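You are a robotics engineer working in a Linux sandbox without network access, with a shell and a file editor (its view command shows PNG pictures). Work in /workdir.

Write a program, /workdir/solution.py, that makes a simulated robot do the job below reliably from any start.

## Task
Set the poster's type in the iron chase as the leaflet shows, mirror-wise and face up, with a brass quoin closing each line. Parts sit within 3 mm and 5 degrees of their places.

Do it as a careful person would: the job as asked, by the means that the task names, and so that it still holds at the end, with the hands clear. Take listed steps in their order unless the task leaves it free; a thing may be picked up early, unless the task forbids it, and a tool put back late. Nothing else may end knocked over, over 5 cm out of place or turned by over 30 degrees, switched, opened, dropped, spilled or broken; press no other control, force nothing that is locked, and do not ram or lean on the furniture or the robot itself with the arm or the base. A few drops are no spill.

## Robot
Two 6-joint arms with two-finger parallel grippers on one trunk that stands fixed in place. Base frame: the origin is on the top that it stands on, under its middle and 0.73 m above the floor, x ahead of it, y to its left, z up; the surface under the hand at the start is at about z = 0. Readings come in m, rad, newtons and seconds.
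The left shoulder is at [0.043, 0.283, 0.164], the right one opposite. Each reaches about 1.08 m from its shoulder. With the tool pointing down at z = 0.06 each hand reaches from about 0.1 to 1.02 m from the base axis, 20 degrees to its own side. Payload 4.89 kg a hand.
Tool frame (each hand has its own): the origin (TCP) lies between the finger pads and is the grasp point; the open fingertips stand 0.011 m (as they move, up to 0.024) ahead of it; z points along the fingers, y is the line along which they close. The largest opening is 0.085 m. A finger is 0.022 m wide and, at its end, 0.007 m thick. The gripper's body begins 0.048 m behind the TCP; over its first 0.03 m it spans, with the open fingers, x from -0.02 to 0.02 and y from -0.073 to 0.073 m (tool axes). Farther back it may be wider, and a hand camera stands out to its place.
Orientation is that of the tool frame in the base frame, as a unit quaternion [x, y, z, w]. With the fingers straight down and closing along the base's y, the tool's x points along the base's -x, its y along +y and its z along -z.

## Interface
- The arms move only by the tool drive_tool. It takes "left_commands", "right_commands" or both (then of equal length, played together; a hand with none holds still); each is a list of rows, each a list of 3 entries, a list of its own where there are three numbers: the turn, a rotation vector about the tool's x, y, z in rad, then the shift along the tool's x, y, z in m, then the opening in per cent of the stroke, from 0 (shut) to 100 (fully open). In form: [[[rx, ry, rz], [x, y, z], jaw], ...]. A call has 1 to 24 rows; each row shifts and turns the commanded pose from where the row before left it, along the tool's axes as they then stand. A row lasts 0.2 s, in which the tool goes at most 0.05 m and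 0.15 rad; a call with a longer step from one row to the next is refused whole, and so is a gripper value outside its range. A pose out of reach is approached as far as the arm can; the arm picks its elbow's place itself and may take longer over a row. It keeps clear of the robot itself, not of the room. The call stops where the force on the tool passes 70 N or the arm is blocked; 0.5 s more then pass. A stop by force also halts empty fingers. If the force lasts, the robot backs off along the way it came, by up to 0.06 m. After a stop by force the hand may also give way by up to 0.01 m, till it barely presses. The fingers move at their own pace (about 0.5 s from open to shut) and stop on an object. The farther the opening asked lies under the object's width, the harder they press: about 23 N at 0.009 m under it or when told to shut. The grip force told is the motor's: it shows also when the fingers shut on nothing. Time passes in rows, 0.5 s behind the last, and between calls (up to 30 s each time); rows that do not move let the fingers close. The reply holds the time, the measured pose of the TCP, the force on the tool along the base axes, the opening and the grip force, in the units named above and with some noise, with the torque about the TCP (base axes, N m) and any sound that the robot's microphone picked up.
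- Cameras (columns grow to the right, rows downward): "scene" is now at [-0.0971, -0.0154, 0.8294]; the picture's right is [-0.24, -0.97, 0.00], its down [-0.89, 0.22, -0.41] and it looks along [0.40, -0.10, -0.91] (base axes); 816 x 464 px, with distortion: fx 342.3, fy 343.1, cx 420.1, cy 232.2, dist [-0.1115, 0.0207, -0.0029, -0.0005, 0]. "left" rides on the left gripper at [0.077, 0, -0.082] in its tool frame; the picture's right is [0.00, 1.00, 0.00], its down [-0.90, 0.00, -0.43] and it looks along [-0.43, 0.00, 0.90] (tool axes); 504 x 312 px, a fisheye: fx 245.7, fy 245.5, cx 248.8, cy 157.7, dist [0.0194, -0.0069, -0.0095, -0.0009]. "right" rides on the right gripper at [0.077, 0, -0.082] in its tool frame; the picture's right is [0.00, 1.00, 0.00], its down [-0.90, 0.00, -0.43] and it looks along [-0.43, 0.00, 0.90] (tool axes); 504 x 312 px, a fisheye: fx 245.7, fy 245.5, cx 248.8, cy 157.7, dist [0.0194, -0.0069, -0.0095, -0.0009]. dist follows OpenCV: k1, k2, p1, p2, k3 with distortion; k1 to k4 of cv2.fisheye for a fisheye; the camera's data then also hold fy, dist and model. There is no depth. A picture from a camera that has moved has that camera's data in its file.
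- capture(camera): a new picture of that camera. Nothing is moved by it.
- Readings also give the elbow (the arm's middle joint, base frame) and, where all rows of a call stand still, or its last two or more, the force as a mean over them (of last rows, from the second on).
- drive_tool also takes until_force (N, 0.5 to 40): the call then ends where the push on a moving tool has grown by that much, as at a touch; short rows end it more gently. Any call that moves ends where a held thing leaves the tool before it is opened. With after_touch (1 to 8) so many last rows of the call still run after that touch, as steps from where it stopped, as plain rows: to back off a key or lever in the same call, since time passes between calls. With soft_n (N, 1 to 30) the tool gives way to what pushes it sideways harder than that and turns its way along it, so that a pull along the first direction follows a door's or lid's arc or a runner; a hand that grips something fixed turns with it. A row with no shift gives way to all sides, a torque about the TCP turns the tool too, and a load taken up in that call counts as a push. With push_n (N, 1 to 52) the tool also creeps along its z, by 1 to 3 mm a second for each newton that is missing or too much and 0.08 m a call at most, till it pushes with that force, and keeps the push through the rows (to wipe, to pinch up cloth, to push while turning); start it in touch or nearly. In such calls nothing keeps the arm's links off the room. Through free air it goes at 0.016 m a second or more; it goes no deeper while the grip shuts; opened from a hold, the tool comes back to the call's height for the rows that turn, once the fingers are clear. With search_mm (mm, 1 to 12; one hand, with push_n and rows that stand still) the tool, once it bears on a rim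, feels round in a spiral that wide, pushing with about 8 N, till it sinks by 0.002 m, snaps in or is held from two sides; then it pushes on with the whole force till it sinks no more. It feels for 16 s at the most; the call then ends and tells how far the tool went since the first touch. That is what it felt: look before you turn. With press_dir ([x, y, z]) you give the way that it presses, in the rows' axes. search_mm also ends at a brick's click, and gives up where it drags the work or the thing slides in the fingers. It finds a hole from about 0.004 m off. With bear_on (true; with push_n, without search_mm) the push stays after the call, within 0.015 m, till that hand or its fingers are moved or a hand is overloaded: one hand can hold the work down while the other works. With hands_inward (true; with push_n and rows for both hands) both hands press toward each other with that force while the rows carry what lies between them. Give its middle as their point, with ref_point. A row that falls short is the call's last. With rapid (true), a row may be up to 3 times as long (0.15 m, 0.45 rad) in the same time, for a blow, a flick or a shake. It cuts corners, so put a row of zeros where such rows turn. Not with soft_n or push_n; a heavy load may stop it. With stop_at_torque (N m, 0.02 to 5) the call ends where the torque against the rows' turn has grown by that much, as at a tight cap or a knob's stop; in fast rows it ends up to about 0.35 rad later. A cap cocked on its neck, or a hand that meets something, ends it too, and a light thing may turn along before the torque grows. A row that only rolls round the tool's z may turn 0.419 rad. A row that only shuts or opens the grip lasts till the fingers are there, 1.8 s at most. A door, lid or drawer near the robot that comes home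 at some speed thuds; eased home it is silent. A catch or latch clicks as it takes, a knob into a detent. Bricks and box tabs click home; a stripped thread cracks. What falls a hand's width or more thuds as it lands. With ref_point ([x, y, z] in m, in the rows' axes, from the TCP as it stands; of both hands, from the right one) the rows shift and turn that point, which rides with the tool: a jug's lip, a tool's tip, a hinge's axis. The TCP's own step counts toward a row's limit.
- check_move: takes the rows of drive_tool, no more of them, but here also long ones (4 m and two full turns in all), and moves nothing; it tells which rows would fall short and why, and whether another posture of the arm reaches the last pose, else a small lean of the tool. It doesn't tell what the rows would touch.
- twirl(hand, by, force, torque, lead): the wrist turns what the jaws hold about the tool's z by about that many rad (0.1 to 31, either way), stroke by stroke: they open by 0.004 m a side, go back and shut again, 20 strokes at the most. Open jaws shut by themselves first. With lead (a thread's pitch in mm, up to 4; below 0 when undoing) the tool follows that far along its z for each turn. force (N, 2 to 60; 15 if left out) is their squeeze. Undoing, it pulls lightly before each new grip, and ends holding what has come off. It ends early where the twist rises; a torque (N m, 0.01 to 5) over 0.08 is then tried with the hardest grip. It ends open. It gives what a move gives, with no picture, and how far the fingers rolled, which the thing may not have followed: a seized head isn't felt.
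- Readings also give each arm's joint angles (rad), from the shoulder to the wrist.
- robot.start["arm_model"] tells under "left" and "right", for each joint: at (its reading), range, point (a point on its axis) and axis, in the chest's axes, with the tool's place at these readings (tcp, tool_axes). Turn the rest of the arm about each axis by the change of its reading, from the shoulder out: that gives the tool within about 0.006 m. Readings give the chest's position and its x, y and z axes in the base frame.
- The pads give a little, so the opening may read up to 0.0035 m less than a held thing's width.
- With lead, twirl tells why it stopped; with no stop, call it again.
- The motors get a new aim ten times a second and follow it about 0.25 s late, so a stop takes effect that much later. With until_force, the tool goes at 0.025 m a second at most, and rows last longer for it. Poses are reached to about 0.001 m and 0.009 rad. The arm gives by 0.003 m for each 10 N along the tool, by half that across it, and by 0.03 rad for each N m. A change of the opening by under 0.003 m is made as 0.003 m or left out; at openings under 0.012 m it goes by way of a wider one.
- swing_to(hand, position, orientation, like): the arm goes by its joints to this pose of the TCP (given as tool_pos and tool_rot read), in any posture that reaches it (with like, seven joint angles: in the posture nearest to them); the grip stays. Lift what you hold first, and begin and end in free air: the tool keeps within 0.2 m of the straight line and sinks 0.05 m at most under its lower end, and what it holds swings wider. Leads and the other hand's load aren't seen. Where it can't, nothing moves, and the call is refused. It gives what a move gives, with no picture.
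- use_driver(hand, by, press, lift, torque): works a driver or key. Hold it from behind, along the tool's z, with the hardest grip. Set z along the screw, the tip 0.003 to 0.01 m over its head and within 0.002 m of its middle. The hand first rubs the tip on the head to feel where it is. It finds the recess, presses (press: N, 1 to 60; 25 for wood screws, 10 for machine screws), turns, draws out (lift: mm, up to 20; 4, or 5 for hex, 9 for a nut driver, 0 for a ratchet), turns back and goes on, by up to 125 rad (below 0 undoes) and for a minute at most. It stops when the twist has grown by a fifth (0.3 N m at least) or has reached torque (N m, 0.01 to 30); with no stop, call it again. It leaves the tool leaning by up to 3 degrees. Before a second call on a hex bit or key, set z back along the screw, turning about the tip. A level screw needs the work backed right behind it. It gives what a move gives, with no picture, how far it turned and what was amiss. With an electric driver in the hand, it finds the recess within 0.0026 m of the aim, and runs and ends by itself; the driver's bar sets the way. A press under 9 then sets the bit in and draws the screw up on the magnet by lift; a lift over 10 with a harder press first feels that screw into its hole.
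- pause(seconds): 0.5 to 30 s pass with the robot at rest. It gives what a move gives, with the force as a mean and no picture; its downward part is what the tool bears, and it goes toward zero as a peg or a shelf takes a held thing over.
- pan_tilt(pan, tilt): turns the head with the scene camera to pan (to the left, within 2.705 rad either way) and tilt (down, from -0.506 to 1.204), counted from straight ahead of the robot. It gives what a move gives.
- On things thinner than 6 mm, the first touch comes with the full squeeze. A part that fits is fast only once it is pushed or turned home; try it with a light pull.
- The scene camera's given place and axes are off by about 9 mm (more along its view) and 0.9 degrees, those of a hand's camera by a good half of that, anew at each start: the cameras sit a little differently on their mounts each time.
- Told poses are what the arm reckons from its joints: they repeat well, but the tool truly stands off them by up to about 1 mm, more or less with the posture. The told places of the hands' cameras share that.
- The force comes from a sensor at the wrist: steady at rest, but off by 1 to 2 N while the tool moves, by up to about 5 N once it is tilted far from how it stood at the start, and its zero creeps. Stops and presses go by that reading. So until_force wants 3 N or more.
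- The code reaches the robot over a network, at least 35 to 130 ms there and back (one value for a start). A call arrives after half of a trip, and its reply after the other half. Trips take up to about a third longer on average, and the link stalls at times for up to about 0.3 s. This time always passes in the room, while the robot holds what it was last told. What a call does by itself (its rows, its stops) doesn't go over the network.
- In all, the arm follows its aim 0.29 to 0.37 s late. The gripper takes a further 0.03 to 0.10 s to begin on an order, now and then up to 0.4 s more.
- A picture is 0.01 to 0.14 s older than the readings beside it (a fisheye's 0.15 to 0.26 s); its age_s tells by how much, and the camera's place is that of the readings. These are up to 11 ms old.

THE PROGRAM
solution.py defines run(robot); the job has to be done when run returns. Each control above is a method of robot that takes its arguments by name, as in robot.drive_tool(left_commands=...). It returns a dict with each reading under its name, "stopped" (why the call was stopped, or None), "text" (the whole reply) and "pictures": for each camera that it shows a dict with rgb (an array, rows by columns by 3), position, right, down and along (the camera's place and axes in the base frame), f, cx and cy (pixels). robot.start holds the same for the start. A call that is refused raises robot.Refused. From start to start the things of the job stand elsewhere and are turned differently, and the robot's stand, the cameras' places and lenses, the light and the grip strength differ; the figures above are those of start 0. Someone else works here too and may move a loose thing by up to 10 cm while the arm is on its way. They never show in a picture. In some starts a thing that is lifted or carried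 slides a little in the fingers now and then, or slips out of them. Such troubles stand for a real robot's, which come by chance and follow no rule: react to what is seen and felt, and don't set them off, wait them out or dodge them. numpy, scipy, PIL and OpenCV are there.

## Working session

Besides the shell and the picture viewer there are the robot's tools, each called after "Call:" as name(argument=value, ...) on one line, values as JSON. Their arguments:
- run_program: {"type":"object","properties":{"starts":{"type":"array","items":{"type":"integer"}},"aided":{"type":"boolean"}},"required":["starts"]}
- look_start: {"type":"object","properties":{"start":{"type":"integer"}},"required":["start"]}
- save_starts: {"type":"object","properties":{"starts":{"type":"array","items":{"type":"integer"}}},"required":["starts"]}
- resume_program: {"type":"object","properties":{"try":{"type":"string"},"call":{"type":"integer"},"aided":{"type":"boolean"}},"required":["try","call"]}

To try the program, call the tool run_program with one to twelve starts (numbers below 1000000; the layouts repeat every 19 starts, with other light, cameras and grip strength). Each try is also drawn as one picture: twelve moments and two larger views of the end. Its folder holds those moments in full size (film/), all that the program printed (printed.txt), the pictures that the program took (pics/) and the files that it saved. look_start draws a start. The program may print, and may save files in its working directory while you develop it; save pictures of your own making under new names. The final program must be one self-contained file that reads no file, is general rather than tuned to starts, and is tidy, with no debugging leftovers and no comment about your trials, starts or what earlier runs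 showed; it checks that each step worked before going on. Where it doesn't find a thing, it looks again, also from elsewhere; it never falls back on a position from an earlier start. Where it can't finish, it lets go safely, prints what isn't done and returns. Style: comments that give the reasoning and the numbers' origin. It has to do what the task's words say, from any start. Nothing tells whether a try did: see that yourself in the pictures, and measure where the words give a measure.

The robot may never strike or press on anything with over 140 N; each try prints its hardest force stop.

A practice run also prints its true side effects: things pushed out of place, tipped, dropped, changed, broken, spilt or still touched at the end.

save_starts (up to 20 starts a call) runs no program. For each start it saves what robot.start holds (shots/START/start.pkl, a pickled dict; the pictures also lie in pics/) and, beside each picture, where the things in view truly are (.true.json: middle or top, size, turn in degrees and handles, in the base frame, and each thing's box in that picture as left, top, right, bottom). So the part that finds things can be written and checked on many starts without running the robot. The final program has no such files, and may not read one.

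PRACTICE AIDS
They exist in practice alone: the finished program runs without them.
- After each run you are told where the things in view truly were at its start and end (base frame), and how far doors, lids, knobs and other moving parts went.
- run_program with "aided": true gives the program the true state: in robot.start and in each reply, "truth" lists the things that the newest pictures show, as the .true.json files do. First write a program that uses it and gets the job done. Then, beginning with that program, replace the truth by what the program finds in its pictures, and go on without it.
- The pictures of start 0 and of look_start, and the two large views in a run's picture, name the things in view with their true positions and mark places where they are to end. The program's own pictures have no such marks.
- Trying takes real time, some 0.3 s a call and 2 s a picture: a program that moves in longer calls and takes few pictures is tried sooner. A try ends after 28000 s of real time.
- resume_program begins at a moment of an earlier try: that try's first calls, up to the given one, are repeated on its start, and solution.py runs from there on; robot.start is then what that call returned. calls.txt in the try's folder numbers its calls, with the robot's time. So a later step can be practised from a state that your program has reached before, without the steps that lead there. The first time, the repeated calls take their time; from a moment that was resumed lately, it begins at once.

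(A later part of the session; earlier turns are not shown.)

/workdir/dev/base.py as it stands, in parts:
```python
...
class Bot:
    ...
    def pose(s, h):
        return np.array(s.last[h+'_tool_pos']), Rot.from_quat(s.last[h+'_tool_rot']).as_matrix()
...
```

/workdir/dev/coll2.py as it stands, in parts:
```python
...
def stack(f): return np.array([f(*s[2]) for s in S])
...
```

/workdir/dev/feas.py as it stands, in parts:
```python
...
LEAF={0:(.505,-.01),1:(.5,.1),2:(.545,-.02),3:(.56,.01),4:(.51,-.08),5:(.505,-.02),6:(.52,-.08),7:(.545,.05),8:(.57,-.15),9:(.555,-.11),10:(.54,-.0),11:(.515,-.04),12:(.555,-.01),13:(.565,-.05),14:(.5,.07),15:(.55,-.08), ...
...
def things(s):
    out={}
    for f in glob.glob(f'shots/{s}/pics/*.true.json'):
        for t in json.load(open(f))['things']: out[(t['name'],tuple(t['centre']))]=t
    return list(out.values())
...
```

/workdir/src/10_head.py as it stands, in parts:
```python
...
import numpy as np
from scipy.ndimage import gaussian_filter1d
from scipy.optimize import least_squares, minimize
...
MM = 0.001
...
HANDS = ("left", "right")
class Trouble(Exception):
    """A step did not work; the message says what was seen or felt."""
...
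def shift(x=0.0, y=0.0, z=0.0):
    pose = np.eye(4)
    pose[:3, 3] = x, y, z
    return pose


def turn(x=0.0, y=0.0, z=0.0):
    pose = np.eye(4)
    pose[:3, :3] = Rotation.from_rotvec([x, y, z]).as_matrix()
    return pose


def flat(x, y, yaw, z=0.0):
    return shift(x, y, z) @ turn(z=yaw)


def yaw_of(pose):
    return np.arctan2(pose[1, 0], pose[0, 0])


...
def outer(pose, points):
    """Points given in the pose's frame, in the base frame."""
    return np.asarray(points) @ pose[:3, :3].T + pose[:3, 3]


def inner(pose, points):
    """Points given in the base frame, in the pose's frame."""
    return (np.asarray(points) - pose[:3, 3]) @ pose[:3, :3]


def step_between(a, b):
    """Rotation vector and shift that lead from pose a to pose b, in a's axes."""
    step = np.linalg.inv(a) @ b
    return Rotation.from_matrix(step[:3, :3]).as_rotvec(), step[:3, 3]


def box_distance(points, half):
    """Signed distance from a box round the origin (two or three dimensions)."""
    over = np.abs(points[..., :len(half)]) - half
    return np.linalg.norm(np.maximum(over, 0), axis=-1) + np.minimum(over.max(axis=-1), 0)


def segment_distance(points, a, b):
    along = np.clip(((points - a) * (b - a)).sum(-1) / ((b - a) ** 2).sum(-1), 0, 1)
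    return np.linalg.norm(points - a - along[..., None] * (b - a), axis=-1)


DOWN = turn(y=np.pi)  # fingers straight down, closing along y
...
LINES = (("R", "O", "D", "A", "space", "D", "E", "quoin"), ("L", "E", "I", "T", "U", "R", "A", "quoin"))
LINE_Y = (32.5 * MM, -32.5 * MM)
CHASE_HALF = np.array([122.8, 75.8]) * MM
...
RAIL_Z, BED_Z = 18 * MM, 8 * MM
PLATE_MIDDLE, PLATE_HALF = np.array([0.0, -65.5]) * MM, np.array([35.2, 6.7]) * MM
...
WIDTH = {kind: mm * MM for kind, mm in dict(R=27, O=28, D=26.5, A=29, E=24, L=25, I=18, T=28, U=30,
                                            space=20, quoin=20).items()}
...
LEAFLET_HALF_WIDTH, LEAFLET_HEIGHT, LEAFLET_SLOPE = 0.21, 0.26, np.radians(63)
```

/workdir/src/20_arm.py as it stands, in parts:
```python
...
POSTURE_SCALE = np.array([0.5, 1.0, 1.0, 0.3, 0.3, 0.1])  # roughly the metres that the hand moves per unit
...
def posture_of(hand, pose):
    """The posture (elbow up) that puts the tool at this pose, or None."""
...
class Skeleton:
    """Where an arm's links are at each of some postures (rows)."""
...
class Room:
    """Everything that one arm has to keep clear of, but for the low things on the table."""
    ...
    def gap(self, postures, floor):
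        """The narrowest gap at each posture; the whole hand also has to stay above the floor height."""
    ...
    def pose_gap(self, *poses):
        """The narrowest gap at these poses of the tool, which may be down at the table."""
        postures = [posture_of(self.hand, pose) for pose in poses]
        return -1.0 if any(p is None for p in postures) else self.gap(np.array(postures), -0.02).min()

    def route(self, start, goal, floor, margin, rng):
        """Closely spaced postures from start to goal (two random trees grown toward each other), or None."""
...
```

```bash
cd /workdir; cat > dev/feas3.py <<'E'
import sys; sys.path.insert(0,'dev')
exec(open('dev/feas.py').read().split("if __name__")[0])
for u in [np.array([b,r,hh,0,np.pi/2,0]) for b,r,hh in((1.4,.12,.62),(1.4,.15,.55),(1.2,.15,.6),(1.6,.12,.65),(-.3,.15,.55),(0.3,.15,.55),(-.8,.15,.55))]:
    sk=Skeleton('left',u); print(u[:3],np.round(sk.tool[0][:3,3],2),np.round(sk.limb[0][1],2), Room('left',np.array([-.3,.27,.4,0,np.pi/2,0]),flat(.5,0,0)).gap(u,0))
s=8
T=things(s)
for t in T:
    if np.hypot(t['centre'][0]-.18,t['centre'][1]+.43)<.02: print(t); pose=flat(*t['centre'][:2],np.radians(t['yaw']))
room=Room('right',np.array([-.3,.27,.4,0,np.pi/2,0]),flat(*LEAF[s],0))
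for f in np.radians(np.arange(-180,180,15)):
    row=[]
    for pitch in (-1.1,-.95,-.75,-.5,.5,.75,.95,1.1):
        G=shift(z=0.006+0.011*abs(np.sin(pitch)))@turn(z=f)@turn(y=pitch)@DOWN@shift(z=-0.022)
        row.append(round(room.pose_gap(pose@G,pose@G@shift(z=-0.05))*1e3))
    print(round(np.degrees(f)),row)
E
time python3 dev/feas3.py
```

```text
[1.4  0.12 0.62] [-0.03  0.18  0.54] [[-0.11  0.58  0.54]] [0.06390515]
[1.4  0.15 0.55] [-0.03  0.15  0.47] [[-0.11  0.59  0.54]] [0.05350155]
[1.2  0.15 0.6 ] [0.03 0.14 0.52] [[-0.13  0.54  0.55]] [0.0644195]
[1.6  0.12 0.65] [-0.08  0.2   0.57] [[-0.07  0.6   0.55]] [0.07393238]
[-0.3   0.15  0.55] [0.34 0.37 0.47] [[-0.09  0.23  0.54]] [0.094]
[0.3  0.15 0.55] [0.26 0.22 0.47] [[-0.17  0.35  0.54]] [0.094]
[-0.8   0.15  0.55] [0.33 0.51 0.47] [[0.02 0.18 0.54]] [0.094]
{'name': 'letter e type block', 'centre': [0.175, -0.427, 0.012], 'size': [0.024, 0.042, 0.023], 'yaw': 33.0, 'tilt': 0, 'foot_top_z': [0.0, 0.023]}
-180 [-3, 1, -2, -11, -1000, -1000, -1000, -1000]
-165 [-11, -12, -14, -1000, -1000, -1000, -1000, -1000]
-150 [-23, -24, -26, -1000, -1000, -1000, -1000, -77]
-135 [-33, -34, -1000, -1000, -1000, -85, -74, -51]
-120 [-43, -1000, -1000, -1000, -76, -75, -44, -35]
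-105 [-1000, -1000, -1000, -1000, -87, -47, -25, -25]
-90 [-1000, -1000, -1000, -1000, -66, -25, -14, -12]
-75 [-1000, -1000, -1000, -1000, -47, -6, -1, 0]
-60 [-1000, -1000, -1000, -1000, -32, 9, 11, 13]
-45 [-1000, -1000, -1000, -1000, -20, 20, 23, 24]
-30 [-1000, -1000, -1000, -1000, -14, 22, 24, 26]
-15 [-1000, -1000, -1000, -1000, -13, 11, 13, 14]
0 [-1000, -1000, -1000, -1000, -11, -2, 1, 2]
15 [-1000, -1000, -1000, -1000, -1000, -14, -12, -11]
30 [-1000, -1000, -1000, -1000, -1000, -26, -24, -23]
45 [-1000, -1000, -1000, -1000, -1000, -1000, -34, -33]
60 [-1000, -1000, -1000, -1000, -1000, -1000, -1000, -43]
75 [-1000, -1000, -1000, -48, -1000, -1000, -1000, -1000]
90 [-1000, -1000, -1000, -30, -1000, -1000, -1000, -1000]
105 [-1000, -1000, -3, -15, -1000, -1000, -1000, -1000]
120 [-1000, 11, 9, -2, -1000, -1000, -1000, -1000]
135 [-3, 18, 20, 7, -1000, -1000, -1000, -1000]
150 [-3, 18, 22, 8, -1000, -1000, -1000, -1000]
165 [-3, 13, 11, 1, -1000, -1000, -1000, -1000]
real	0m0.748s
user	0m0.718s
sys	0m0.108s
```

```bash
cd /workdir; cat > src/30_bot.py <<'E'


# ---------------------------------------------------------------------------------------------------------------
# Moving
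# ---------------------------------------------------------------------------------------------------------------

STROKE = 0.085
ROWS_PER_CALL = 24
ROW_SHIFT, ROW_TURN = 0.04, 0.13  # a little under the 0.05 m and 0.15 rad that a row may have
TOUCH_N = 4.0  # the wrist's force reading wanders by 1 to 2 N on the move
TRAVEL_FLOOR = 0.05  # twice a part's height: the hand clears one that lies on another or on the chase
# Where an idle arm waits with its hand high: ahead, turned outward, and turned inward, which swings the
# shoulder's housing to the back and frees the table in front of it.
PARKS = [np.array([base, reach, height, 0, np.pi / 2, 0])
         for base, reach, height in ((-0.3, 0.15, 0.55), (-0.8, 0.15, 0.55), (1.4, 0.12, 0.62))]


class Bot:
    """Moves the arms to poses. drive_tool's rows count from the pose last commanded, so that is kept here."""

    def __init__(self, robot):
        self.robot, self.reading = robot, robot.start
        self.aim = {hand: self.pose(hand) for hand in HANDS}
        self.opening = {hand: STROKE for hand in HANDS}
        self.leaflet = None
        self.rng = np.random.default_rng(0)

    def pose(self, hand):
        pose = shift(*self.reading[hand + "_tool_pos"])
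        pose[:3, :3] = Rotation.from_quat(self.reading[hand + "_tool_rot"]).as_matrix()
        return pose

    def posture(self, hand):
        return posture_of(hand, self.aim[hand])

    def width(self, hand):
        return self.reading[hand + "_grip_width"]

    def room(self, hand, other_posture=None):
        if other_posture is None:
            other_posture = self.posture(HANDS[hand == "left"])
        return Room(hand, other_posture, self.leaflet)

    def rows(self, hand, poses):
        jaw = float(np.clip(100 * self.opening[hand] / STROKE, 0, 100))
        return {hand + "_commands": [[v.tolist() for v in step_between(a, b)] + [jaw]
                                     for a, b in zip([self.aim[hand]] + poses, poses)]}

    def drive(self, hand, poses, **options):
        """Goes through the poses, a row each. Returns why the arm was stopped on the way, or None."""
        for first in range(0, len(poses), ROWS_PER_CALL):
            batch = poses[first:first + ROWS_PER_CALL]
            self.reading = self.robot.drive_tool(**self.rows(hand, batch), **options)
            rotation, offset = step_between(batch[-1], self.pose(hand))
            # Up to 3 mm is only the arm lagging; a move that ends farther off takes its aim from where it ended.
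            short = np.linalg.norm(offset) > 6 * MM or np.linalg.norm(rotation) > 0.04
            stopped = self.reading["stopped"] or ("the arm fell short" if short else None)
            self.aim[hand] = self.pose(hand) if stopped else batch[-1]
            if stopped:
                return stopped
        return None

    def straight(self, hand, goal, step=ROW_SHIFT, **options):
        start = self.aim[hand]
        rotation, offset = step_between(start, goal)
        count = 1 + int(max(np.linalg.norm(offset) / step, np.linalg.norm(rotation) / min(ROW_TURN, 15 * step)))
        return self.drive(hand, [start @ shift(*offset * part) @ turn(*rotation * part)
                                 for part in np.arange(1, count + 1) / count], **options)

    def feel(self, hand, goal, step=1.5 * MM, force=TOUCH_N):
        """A slow straight move that ends at a touch. Tells whether there was one."""
        return self.straight(hand, goal, step, until_force=force) is not None

    def set_fingers(self, hand, opening):
        self.opening[hand] = opening
        self.drive(hand, [self.aim[hand]])

    def travel(self, hand, goal, floor=TRAVEL_FLOOR):
        """Goes through free air to a pose or a posture. A way that the robot's guard rejects is planned wider."""
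        goal = goal if goal.ndim == 1 else posture_of(hand, goal)
        for margin in (0.025, 0.012, 0.04, 0.006):
            way = self.room(hand).route(self.posture(hand), goal, floor, margin, self.rng)
            if way is None:
                continue
            fine, poses = list(Skeleton(hand, way).tool), [self.aim[hand]]
            for pose, following in zip(fine, fine[1:]):
                rotation, offset = step_between(poses[-1], following)
                if np.linalg.norm(offset) > ROW_SHIFT or np.linalg.norm(rotation) > ROW_TURN:
                    poses.append(pose)
            poses = poses[1:] + fine[-1:]
            if self.allowed(hand, poses):
                stopped = self.drive(hand, poses)
                if stopped:
                    raise Trouble(f"the {hand} arm was stopped on its way: {stopped}")
                return
        raise Trouble(f"the {hand} arm has no free way")

    def allowed(self, hand, poses):
        """Asks the robot, with the poses thinned out to one call's rows."""
        every = -(-len(poses) // ROWS_PER_CALL)
        return "fall short" not in self.robot.check_move(**self.rows(hand, poses[::-every][::-1]))["text"]

    def park_for(self, hand, poses, margin):
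        """The posture in which the other arm leaves this hand room for the poses (its present one first), or None."""
        present = self.posture(HANDS[hand == "left"])
        parks = sorted(PARKS, key=lambda park: np.abs(park - present).max() > 0.05)
        return next((park for park in parks if self.room(hand, park).pose_gap(*poses) >= margin), None)

    def make_way(self, hand, park):
        """Takes the other arm to its waiting place; this one steps aside first if it is in the way of that."""
        other = HANDS[hand == "left"]
        if np.abs(park - self.posture(other)).max() > 0.05:
            if self.room(other).gap(park, TRAVEL_FLOOR)[0] < 0.03:
                self.travel(hand, PARKS[0])
            self.travel(other, park)
E
cat > dev/exp1.py <<'E'

import time
TIP=0.0219
def kind_of(n): return 'space' if 'space' in n else 'quoin' if 'quoin' in n else n.split()[1].upper()
def setting_grip(kind, flip):
    return shift(min(0, WIDTH[kind]/2-13*MM),0,11.5*MM)@turn(z=flip)@DOWN@shift(z=-TIP)
def run(robot):
    b=Bot(robot); b.leaflet=flat(0.5,0,0)
    for h in HANDS:
        b.straight(h,shift(z=0.06)@b.aim[h])
    for h in HANDS: b.travel(h,PARKS[0])
    T=robot.capture(camera='scene')['truth']
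    ch=[t for t in T if 'chase' in t['name']][0]; C=flat(*ch['centre'][:2],np.radians(ch['yaw']))
    P=[(kind_of(t['name']),flat(*t['centre'][:2],np.radians(t['yaw']))) for t in T if t is not ch and ('block' in t['name'] or 'quoin' in t['name'])]
    t0=time.time()
    for line,y in zip(LINES,LINE_Y):
        face=0.101
        for k in line:
            w=WIDTH[k]; x=face-w/2
            opts=[]
            for i,(kk,pose) in enumerate(P):
                if kk!=k: continue
                for h in HANDS:
                    for f in (0,np.pi):
                        G=setting_grip(k,f); tg=C@shift(x,y,BED_Z)@G
                        park=b.park_for(h,[pose@G,shift(z=.045)@pose@G,tg],0.008)
                        if park is not None:
                            opts.append((np.abs(posture_of(h,pose@G)-posture_of(h,tg))@POSTURE_SCALE+(park is not PARKS[0]),i,h,G,park))
            if not opts: print('skip',k); break
            _,i,h,G,park=min(opts,key=lambda o:o[0]); pose=P.pop(i)[1]
            def log(tag):
                q=np.linalg.inv(C)@b.pose(h)@np.linalg.inv(G); r=b.reading
                print(f'  {tag:8s}',np.round((q[:3,3]-[x,y,BED_Z])*1e3,1),np.round(Rotation.from_matrix(q[:3,:3]).as_rotvec(),3),'F',np.round(C[:3,:3].T@r[h+'_wrist_force'],1),'T',np.round(C[:3,:3].T@r[h+'_ft_torque'],2),'w',b.width(h),r['t'],round(time.time()-t0),r['stopped'])
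            print(k,h,np.round(pose[:2,3],3))
            b.make_way(h,park); b.opening[h]=0.056
            b.travel(h,shift(z=.045)@pose@G)
            b.feel(h,pose@G,5*MM,8)
            b.set_fingers(h,0.033); log('grip')
            b.straight(h,shift(z=.05)@pose@G)
            tilt=0.13; s=1
            def slot(dx,dy,z,t): return C@shift(x+dx,y+dy,z)@turn(x=-s*t)@G
            dx=-3*MM if k=='quoin' else -4*MM
            b.travel(h,slot(dx,-s*2.5*MM,0.055,tilt))
            if k=='quoin':
                b.feel(h,slot(dx,-s*2.5*MM,RAIL_Z+5*MM,tilt),5*MM); log('hover')
                b.feel(h,slot(3*MM,-s*2.5*MM,RAIL_Z+5*MM,tilt),1*MM); log('pre')
                dx=(np.linalg.inv(C)@b.pose(h)@np.linalg.inv(G))[0,3]-x
            b.feel(h,slot(dx,-s*2.5*MM,RAIL_Z,tilt),3*MM); log('dip')
            b.feel(h,slot(dx,s*4*MM,RAIL_Z,tilt),1*MM); log('wall')
            dy=(np.linalg.inv(C)@b.pose(h)@np.linalg.inv(G))[1,3]-y
            b.feel(h,slot(dx,dy-s*0.5*MM,RAIL_Z-4*MM,0),1.5*MM,6); log('level')
            b.feel(h,slot(5*MM,dy-s*0.5*MM,RAIL_Z-4*MM,0),1*MM,5); log('pack')
            dx=(np.linalg.inv(C)@b.pose(h)@np.linalg.inv(G))[0,3]-x
            b.feel(h,slot(dx,dy-s*0.5*MM,BED_Z-3*MM,0),1.5*MM,6); log('seat')
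            b.set_fingers(h,0.052); log('open')
            b.straight(h,shift(z=.05)@b.aim[h])
            face-=w
    for h in HANDS: b.travel(h,PARKS[0])
E
cat src/10_head.py src/20_arm.py src/30_bot.py dev/exp1.py > solution.py
```

```text
(no output)
```

Call:
run_program(starts=[10], aided=true)

```text
start 10: the program ran to its end; ended at 44 s after 26 calls; force stops 0; side effects: none; picture: runs/009_start10/film.png
truly, at the start (base frame, m): iron chase middle [0.351, 0.013, 0.009], turned -95.0 degrees; letter r type block middle [0.327, -0.368, 0.012], turned -58.0 degrees; letter o type block middle [0.505, -0.205, 0.012], turned -108.0 degrees; letter d type block middle [0.388, -0.309, 0.012], turned -107.0 degrees; letter a type block middle [0.359, -0.438, 0.012], turned -95.0 degrees; blank space block middle [0.37, 0.233, 0.01], turned 166.0 degrees; letter d type block middle [0.38, -0.229, 0.012], turned -138.0 degrees; letter e type block middle [0.183, -0.216, 0.012], turned -110.0 degrees; brass quoin middle [0.451, 0.197, 0.01], turned 151.0 degrees; letter l type block middle [0.498, 0.101, 0.012], turned -143.0 degrees; letter e type block middle [0.34, 0.304, 0.012], turned 35.0 degrees; letter i type block middle [0.598, 0.277, 0.012], turned 83.0 degrees; letter t type block middle [0.19, -0.039, 0.012], turned -13.0 degrees; letter u type block middle [0.197, 0.338, 0.012], turned 168.0 degrees; letter r type block middle [0.184, 0.07, 0.012], turned -178.0 degrees; letter a type block middle [0.492, 0.381, 0.012], turned 150.0 degrees
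truly, at the end (base frame, m): iron chase middle [0.351, 0.013, 0.009], turned -95.0 degrees; letter r type block middle [0.327, -0.368, 0.012], turned -58.0 degrees; letter o type block middle [0.505, -0.205, 0.012], turned -108.0 degrees; letter d type block middle [0.388, -0.309, 0.012], turned -107.0 degrees; letter a type block middle [0.359, -0.438, 0.012], turned -95.0 degrees; blank space block middle [0.37, 0.233, 0.01], turned 166.0 degrees; letter d type block middle [0.38, -0.229, 0.012], turned -138.0 degrees; letter e type block middle [0.183, -0.216, 0.012], turned -110.0 degrees; brass quoin middle [0.451, 0.197, 0.01], turned 151.0 degrees; letter l type block middle [0.498, 0.101, 0.012], turned -143.0 degrees; letter e type block middle [0.34, 0.304, 0.012], turned 35.0 degrees; letter i type block middle [0.598, 0.277, 0.012], turned 83.0 degrees; letter t type block middle [0.19, -0.039, 0.012], turned -13.0 degrees; letter u type block middle [0.197, 0.338, 0.012], turned 168.0 degrees; letter r type block middle [0.375, -0.077, 0.02], turned -95.0 degrees; letter a type block middle [0.492, 0.381, 0.012], turned 150.0 degrees
R left [0.184 0.07 ]
  grip     [-129.1 -203.7   -8.5] [ 0.003  0.003 -1.448] F [ 0.  -0.2  0.2] T [0.05 0.   0.02] w 0.0419 19.5 6 None
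  dip      [-3.8 -2.3 10.3] [-0.129 -0.004 -0.002] F [ 0.   0.  -0.2] T [0.01 0.01 0.01] w 0.0419 28.4 13 None
  wall     [-3.8  0.   9.9] [-0.129 -0.004 -0.003] F [ 0.6 -1.1  0.2] T [-0.01  0.07 -0.02] w 0.0419 30.3 15 stopped in row 6 (left hand): the force on the tool changed by as much as was asked; the commanded pose now lies on the row's line, as far along as the tool got
  level    [-3.8 -0.3  6. ] [-0.004  0.001 -0.003] F [ 0.1  0.4 -0.5] T [-0.05  0.02 -0.02] w 0.0419 32.2 16 None
  pack     [ 0.5 -0.2  5.4] [-0.007  0.007 -0.005] F [-0.1  0.2 -0.3] T [ 0.01  0.04 -0.02] w 0.0419 34.4 18 stopped in row 8 (left hand): the force on the tool changed by as much as was asked; the commanded pose now lies on the row's line, as far along as the tool got
  seat     [ 0.3 -0.8 -0.5] [ 0.    -0.003  0.004] F [-0.4 -0.1  0.8] T [ 0.03  0.05 -0.02] w 0.0419 36.7 20 stopped in row 6 (left hand): the force on the tool changed by as much as was asked; the commanded pose now lies on the row's line, as far along as the tool got
  open     [ 0.3 -0.8 -0.5] [ 0.    -0.003  0.004] F [0.2 0.  0.5] T [0.02 0.04 0.01] w 0.052 37.8 21 None
skip O
skip L
```

```bash
cd /workdir; python3 - <<'E'
import pickle
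st=pickle.load(open('shots/0/start.pkl','rb'))
for k,v in st['pictures'].items(): print(k,{a:(b if a!='rgb' else b.shape) for a,b in v.items()})
L=pickle.load(open('runs/004_start1/log.pkl','rb')); print(len(L),[e['tag'] if isinstance(e['tag'],str) else e['tag']['name'][7] for e in L])
L=pickle.load(open('runs/008_start9/log.pkl','rb')); print(len(L),[e['tag'] if isinstance(e['tag'],str) else e['tag']['name'][7] for e in L])
import cv2,numpy as np
ims=[pickle.load(open(f'shots/{s}/start.pkl','rb'))['pictures']['left']['rgb'] for s in (0,3,7,10,14,17)]+[L[i]['pic']['rgb'] for i in (0,1,7)]
cv2.imwrite('v/h.png',np.vstack([np.hstack(ims[i:i+3]) for i in (0,3,6)])[...,::-1])
E
```

```text
scene {'position': array([-0.0971, -0.0154,  0.8294]), 'right': array([-0.2376, -0.9714,  0.    ]), 'down': array([-0.8867,  0.2168, -0.4084]), 'along': array([ 0.3967, -0.097 , -0.9128]), 'f': 342.3, 'cx': 420.1, 'cy': 232.2, 'fy': 343.1, 'dist': array([-0.1115,  0.0207, -0.0029, -0.0005,  0.    ]), 'model': 'radial', 'age_s': 0.032, 'rgb': (464, 816, 3)}
right {'position': array([ 0.461 , -0.2796,  0.3748]), 'right': array([-9.e-04,  1.e+00,  3.e-04]), 'down': array([9.030e-01, 7.000e-04, 4.296e-01]), 'along': array([ 4.296e-01,  6.000e-04, -9.030e-01]), 'f': 245.7, 'cx': 248.8, 'cy': 157.7, 'fy': 245.5, 'dist': array([ 0.0194, -0.0069, -0.0095, -0.0009]), 'model': 'fisheye', 'age_s': 0.18, 'rgb': (312, 504, 3)}
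left {'position': array([0.4357, 0.2275, 0.3576]), 'right': array([-9.0e-04,  1.0e+00,  1.3e-03]), 'down': array([9.026e-01, 2.000e-04, 4.304e-01]), 'along': array([ 0.4304,  0.0016, -0.9026]), 'f': 245.7, 'cx': 248.8, 'cy': 157.7, 'fy': 245.5, 'dist': array([ 0.0194, -0.0069, -0.0095, -0.0009]), 'model': 'fisheye', 'age_s': 0.206, 'rgb': (312, 504, 3)}
52 ['chase', 'chase', 'chase', 'chase', 'chase', 'chase', 'chase', 'chase', 'chase', 'chase', 'chase', 'chase', 'chase', 'o', 'o', 'd', 'd', 'a', 'a', 'd', 'd', 'e', 'e', 'chase', 'chase', 'chase', 'chase', 'chase', 'chase', 'chase', 'chase', 'chase', 'chase', 'chase', 'chase', 'chase', 'p', 'p', 'u', 'u', 'l', 'l', 'e', 'e', 'i', 'i', 'u', 'u', 'r', 'r', 'a', 'a']
62 ['chase', 'chase', 'chase', 'chase', 'chase', 'chase', 'chase', 'r', 'r', 'r', 'a', 'a', 'a', 'd', 'd', 'd', 'e', 'e', 'e', 'e', 'e', 'e', 't', 't', 't', 'post', 'post', 'post', 'chase', 'chase', 'chase', 'chase', 'chase', 'chase', 'chase', 'd', 'd', 'd', 'u', 'u', 'u', 'l', 'l', 'l', 'i', 'i', 'i', 'u', 'u', 'u', 'r', 'r', 'r', 'a', 'a', 'a', 'post', 'post', 'post', 'grip', 'grip', 'grip']
```

View /workdir/v/h.png

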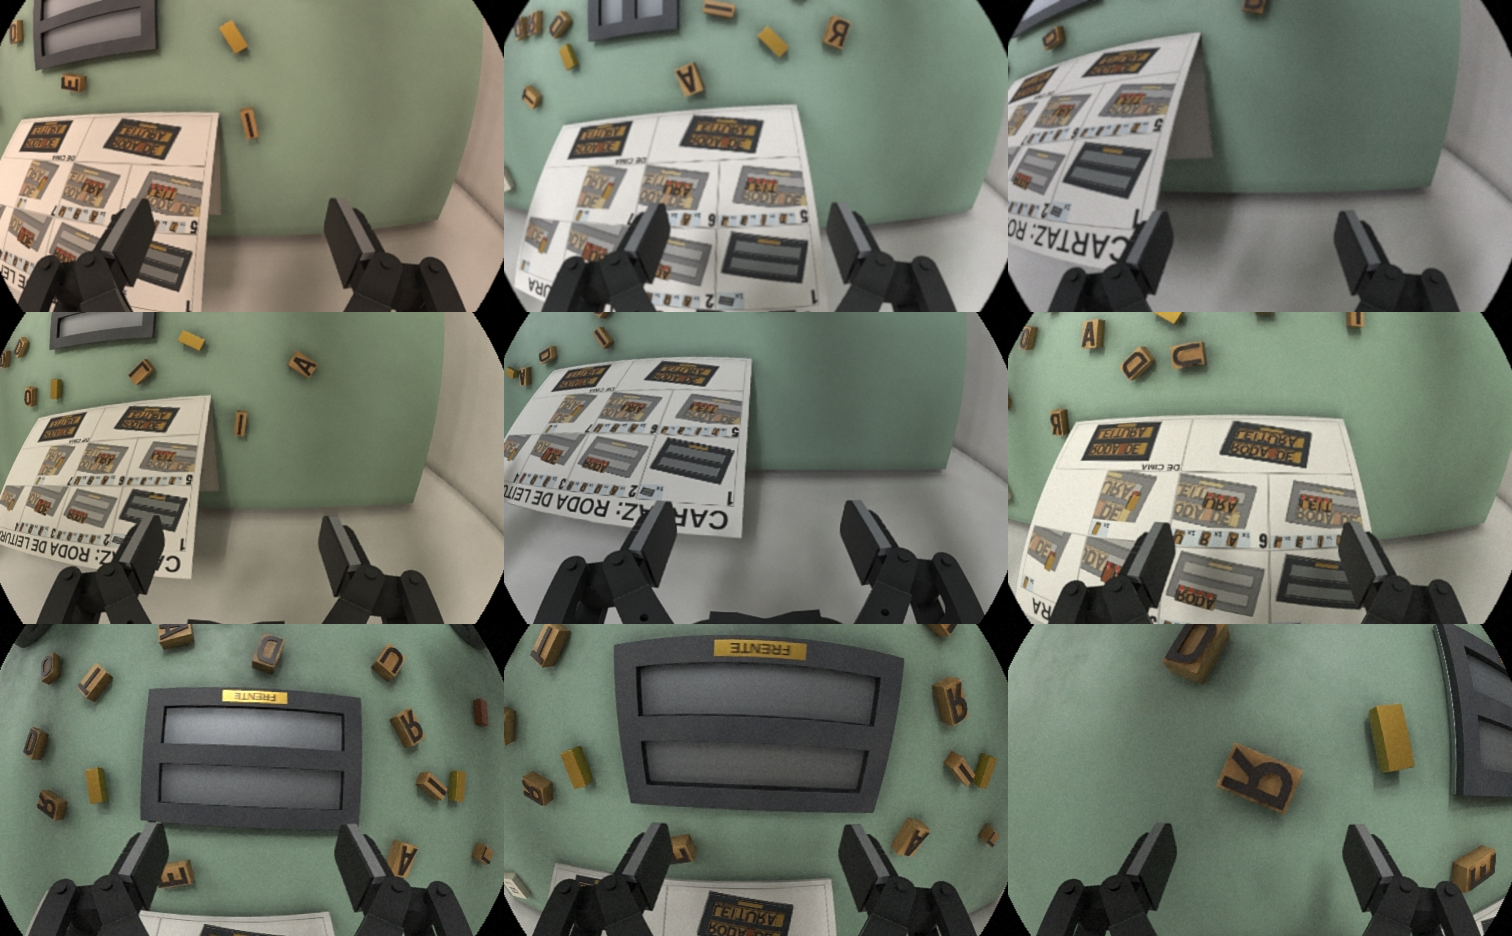

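```bash
cd /workdir; cat > src/40_view.py <<'E'


# ---------------------------------------------------------------------------------------------------------------
# Seeing: pictures and colours
# ---------------------------------------------------------------------------------------------------------------

# Each camera has its own cast and exposure, so a colour is taken as (log R/G, log B/G) less that of the green
# table in the same picture. A material is the stretch between two such colours, read off close pictures.
MATERIALS = dict(wood=((0.33, -0.15), (0.45, -0.42)), ink=((0.18, 0.12), (0.30, 0.04)), brass=((0.25, -0.8), (0.40, -0.58)),
                 red=((0.50, -0.05), (0.65, -0.20)), grey=((0.13, 0.13), (0.18, 0.20)), table=((0.0, -0.04), (0.01, 0.02)))
WOOD, INK, BRASS, RED, GREY, TABLE = range(6)


class View:
    """A picture with its camera. The mount (shift, rotation vector; camera axes) corrects the camera's told place."""

    def __init__(self, picture, mount=np.zeros(6)):
        self.lens = picture
        self.rgb = picture["rgb"].astype(np.float32)
        self.told = shift(*picture["position"])
        self.told[:3, :3] = Rotation.from_matrix(np.array([picture[k] for k in ("right", "down", "along")]).T).as_matrix()
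        self.set_mount(mount)

        logs = np.log(cv2.GaussianBlur(self.rgb, (0, 0), 0.6) + 4)
        colour = logs[..., [0, 2]] - logs[..., 1:2]
        # Whatever the cast, the table is the greenest thing that is not dark.
        coarse = cv2.blur(colour, (9, 9))[::4, ::4][self.rgb[::4, ::4, 1] > 50]
        table = np.median(coarse[coarse.max(axis=1) <= np.percentile(coarse.max(axis=1), 15)], axis=0)
        table = np.median(coarse[np.linalg.norm(coarse - table, axis=1) < 0.08], axis=0)
        self.colour = colour - table
        # gain: by how much more a pixel is like a material than like the table or something grey.
        misfit = np.array([np.minimum(segment_distance(self.colour, *np.float32(ends)) / 0.2, 1) for ends in MATERIALS.values()])
        self.gain = (np.minimum(misfit[GREY], misfit[TABLE]) - misfit).astype(np.float32)
        self.gain[GREY] = misfit[TABLE] - misfit[GREY]
        self.gain[TABLE] = -self.gain[GREY]

    def set_mount(self, mount):
        self.camera = self.told @ shift(*mount[:3]) @ turn(*mount[3:])
        self.eye = self.camera[:3, 3]

    def project(self, points):
        x, y, z = np.moveaxis(inner(self.camera, points), -1, 0)
        k = self.lens["dist"]
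        if self.lens["model"] == "fisheye":
            radius = np.hypot(x, y) + 1e-12
            angle = np.minimum(np.arctan2(radius, z), 1.5)
            scale = angle * np.polyval([*k[::-1], 1], angle ** 2) / radius
            x, y = x * scale, y * scale
        else:
            x, y = x / np.maximum(z, 1e-3), y / np.maximum(z, 1e-3)
            r2 = x * x + y * y
            scale = np.polyval([k[4], k[1], k[0], 1], r2)
            x, y = (x * scale + 2 * k[2] * x * y + k[3] * (r2 + 2 * x * x),
                    y * scale + k[2] * (r2 + 2 * y * y) + 2 * k[3] * x * y)
        return np.stack([self.lens["f"] * x + self.lens["cx"], self.lens["fy"] * y + self.lens["cy"]], axis=-1)

    def shows(self, points):
        """Whether points lie in the picture; a fisheye's corners are black from 1 rad off its axis."""
        pixels = self.project(points)
        local = inner(self.camera, points)
        return ((pixels > 3) & (pixels < np.array(self.rgb.shape[1::-1]) - 4)).all(axis=-1) & (
            np.arctan2(np.hypot(local[..., 0], local[..., 1]), local[..., 2]) < 1.0)

    def gain_at(self, points, materials):
        """Each point's gain for its own material, interpolated; 0 outside the picture."""
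        pixels = self.project(points)
        return map_coordinates(self.gain, [materials + 0 * pixels[..., 0], pixels[..., 1], pixels[..., 0]], order=1)


def grid(x_range, y_range, step, z=0.0):
    """The middles of about step-sized cells that fill a rectangle, as (row, column, xyz)."""
    axes = [np.linspace(low, high, 2 * max(1, round((high - low) / step)) + 1)[1::2] for low, high in (x_range, y_range)]
    x, y = np.meshgrid(*axes, indexing="ij")
    return np.stack([x, y, z + 0 * x], axis=-1)


def best_flat_pose(view, patches, places, yaws):
    """Lays a pattern of patches (points, material, weight) on the table where the picture agrees with it best.

    Returns the pose and the weighted mean gain there.
    """
    points = np.vstack([p.reshape(-1, 3) for p, _, _ in patches])
    sizes = [p.size // 3 for p, _, _ in patches]
    materials = np.repeat([m for _, m, _ in patches], sizes)
    weights = np.repeat([w / size for (_, _, w), size in zip(patches, sizes)], sizes)
    places = places.reshape(-1, 1, 3)
    scores = np.array([view.gain_at(places + outer(turn(z=yaw), points), materials) @ weights for yaw in yaws])
    i, j = np.unravel_index(scores.argmax(), scores.shape)
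    start = np.r_[places[j, 0, :2], yaws[i]]
    fit = minimize(lambda p: -view.gain_at(outer(flat(*p), points), materials) @ weights, start, method="Nelder-Mead",
                   options=dict(initial_simplex=start + np.vstack([np.zeros(3), np.diag([0.01, 0.01, 0.08])]), xatol=3e-4))
    return flat(*fit.x), -fit.fun / weights.sum()


def find_leaflet(view):
    """The leaflet's white foot with the table before it and beside it, or None."""
    half = LEAFLET_HALF_WIDTH
    lean = turn(y=-LEAFLET_SLOPE)
    patches = [(outer(lean, grid((0, 0.02), (-half, half), 0.007)[:, ::3]), GREY, 3),
               (grid((-0.02, 0), (-half, half), 0.007)[:, ::3], TABLE, 3)]
    for side in (-1, 1):
        inside, outside = (sorted([side * half, side * (half + by)]) for by in (-0.02, 0.02))
        patches += [(outer(lean, grid((0, 0.06), inside, 0.007)[::2]), GREY, 1),
                    (outer(lean, grid((0, 0.06), outside, 0.007)[::2]), TABLE, 1)]
    pose, agreement = best_flat_pose(view, patches, grid((0.4, 0.7), (-0.3, 0.3), 0.012), np.radians(np.arange(-15, 16, 3)))
    return (pose, agreement) if agreement > 0.3 else None


def find_chase(view, places):
    """The grey chase with its yellow plate and the table all round it, or None."""
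    points = grid((-0.14, 0.14), (-0.092, 0.092), 0.008, RAIL_Z).reshape(-1, 3)
    distance = box_distance(points, CHASE_HALF)
    plate = grid(*np.c_[PLATE_MIDDLE - PLATE_HALF, PLATE_MIDDLE + PLATE_HALF], 0.007, RAIL_Z)
    patches = [(points[(distance < 0) & (distance > -0.016)][::2], GREY, 1), (points[distance > 0][::2], TABLE, 1)]
    pose, agreement = best_flat_pose(view, patches, places, np.radians(np.arange(0, 180, 7.5)))
    # The outline is the same both ways round; the plate tells which way is the front.
    ways = [pose, pose @ turn(z=np.pi)]
    yellow = [max(-view.gain_at(outer(way @ shift(y=by), plate), material).mean() * -1 for material in (WOOD, BRASS)
                  for by in (-0.004, 0, 0.004)) for way in ways]
    return ways[int(np.argmax(yellow))], agreement, yellow
E
sed -i 's/from scipy.ndimage import gaussian_filter1d/from scipy.ndimage import gaussian_filter1d, map_coordinates/' src/10_head.py
cat > dev/lib.py <<'E'
import sys,json,glob,time,pickle
exec(''.join(open(f).read() for f in sorted(glob.glob('/workdir/src/*.py'))))
def kind_of(n): return 'space' if 'space' in n else 'quoin' if 'quoin' in n else n.split()[1].upper()
def things(s):
    out={}
    for f in glob.glob(f'shots/{s}/pics/*.true.json'):
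        for t in json.load(open(f))['things']: out[(t['name'],tuple(t['centre']))]=t
    return list(out.values())
def truth(s):
    T=things(s); ch=[t for t in T if 'chase' in t['name']][0]; C=flat(*ch['centre'][:2],np.radians(ch['yaw']))
    return C,[(kind_of(t['name']),flat(*t['centre'][:2],np.radians(t['yaw']))) for t in T if t is not ch and ('block' in t['name'] or 'quoin' in t['name'])]
def start(s): return pickle.load(open(f'shots/{s}/start.pkl','rb'))
def xyy(p): return np.round([p[0,3]*1e3,p[1,3]*1e3,np.degrees(yaw_of(p))],1)
E
cat > dev/t1.py <<'E'
exec(open('dev/lib.py').read())
for s in range(19):
    t=time.time(); v=View(start(s)['pictures']['scene']); C,P=truth(s)
    l=find_leaflet(v); c=find_chase(v,grid((0.12,0.48),(-0.3,0.3),0.012))
    print(s,l and (xyy(l[0]),round(l[1],2)),xyy(np.linalg.inv(C)@c[0]),round(c[1],2),np.round(c[2],2),round(time.time()-t,1))
E
python3 dev/t1.py
```

```text
0 (array([507.4, -29. ,  -2.3]), np.float64(0.65)) [ 11.1 -23.3   0. ] 0.67 [-0.85  0.37] 1.1
1 (array([494.2,  98.9,   0.7]), np.float64(0.66)) [ -3.3 -12.    0.3] 0.72 [-0.87  0.47] 0.9
2 (array([538.9, -11.2,   2.4]), np.float64(0.64)) [8.3 5.8 0.8] 0.77 [ 0.44 -0.77] 0.9
3 (array([558.2, -10.3,   1.7]), np.float64(0.6)) [-2.  16.2 -1.4] 0.73 [-0.84  0.5 ] 0.9
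4 (array([509.9, -90.2,  -1.8]), np.float64(0.69)) [  6.3 -17.2  -0.3] 0.73 [-0.83  0.4 ] 0.9
5 (array([504.3, -19.5,  -1.3]), np.float64(0.64)) [ 0.  -0.6  1.2] 0.78 [-0.82  0.5 ] 1.0
6 (array([525.5, -91.2,  -1.9]), np.float64(0.7)) [  1.4 -20.5  -0.4] 0.73 [-0.84  0.41] 0.9
7 (array([544.7,  47.4,   3.1]), np.float64(0.67)) [9.2 4.9 0.8] 0.72 [-0.85  0.5 ] 0.9
8 (array([ 5.679e+02, -1.439e+02,  1.000e-01]), np.float64(0.68)) [9.2 4.  0.6] 0.71 [-0.84  0.51] 0.9
9 (array([ 5.535e+02, -1.077e+02,  3.000e-01]), np.float64(0.7)) [-3.8 -6.7 -1.4] 0.73 [-0.85  0.42] 0.9
10 (array([539.9,  16.9,   1. ]), np.float64(0.7)) [  0.5 -18.8  -1.7] 0.71 [-0.89  0.37] 1.0
11 (array([509.2, -52.4,  -1.5]), np.float64(0.64)) [ 3.3 -2.5  0.9] 0.73 [-0.88  0.41] 1.0
12 (array([559. ,   5.1,  -4.3]), np.float64(0.62)) [ 4.1 -1.5  0.7] 0.76 [ 0.49 -0.79] 1.0
13 (array([565.2, -41.5,  -0.6]), np.float64(0.62)) [ 7.2 -7.2 -0.7] 0.69 [-0.85  0.46] 1.0
14 (array([500.8,  60.9,  -4.1]), np.float64(0.69)) [-12.3   2.2  -0.8] 0.67 [ 0.4  -0.77] 1.0
15 (array([554.4, -87.9,   1.7]), np.float64(0.66)) [12.8  3.4  1. ] 0.75 [ 0.51 -0.78] 0.9
16 (array([582.8,  25. ,  -2.8]), np.float64(0.65)) [10.3 11.4  0.9] 0.75 [ 0.48 -0.78] 1.0
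17 (array([535.3,   6.8,  -1.1]), np.float64(0.68)) [ -3.5 -17.1   0. ] 0.67 [-0.88  0.42] 0.9
18 (array([555.8, 116.6,   3. ]), np.float64(0.63)) [ -6.7 -11.8   1.3] 0.73 [-0.83  0.45] 0.9
```

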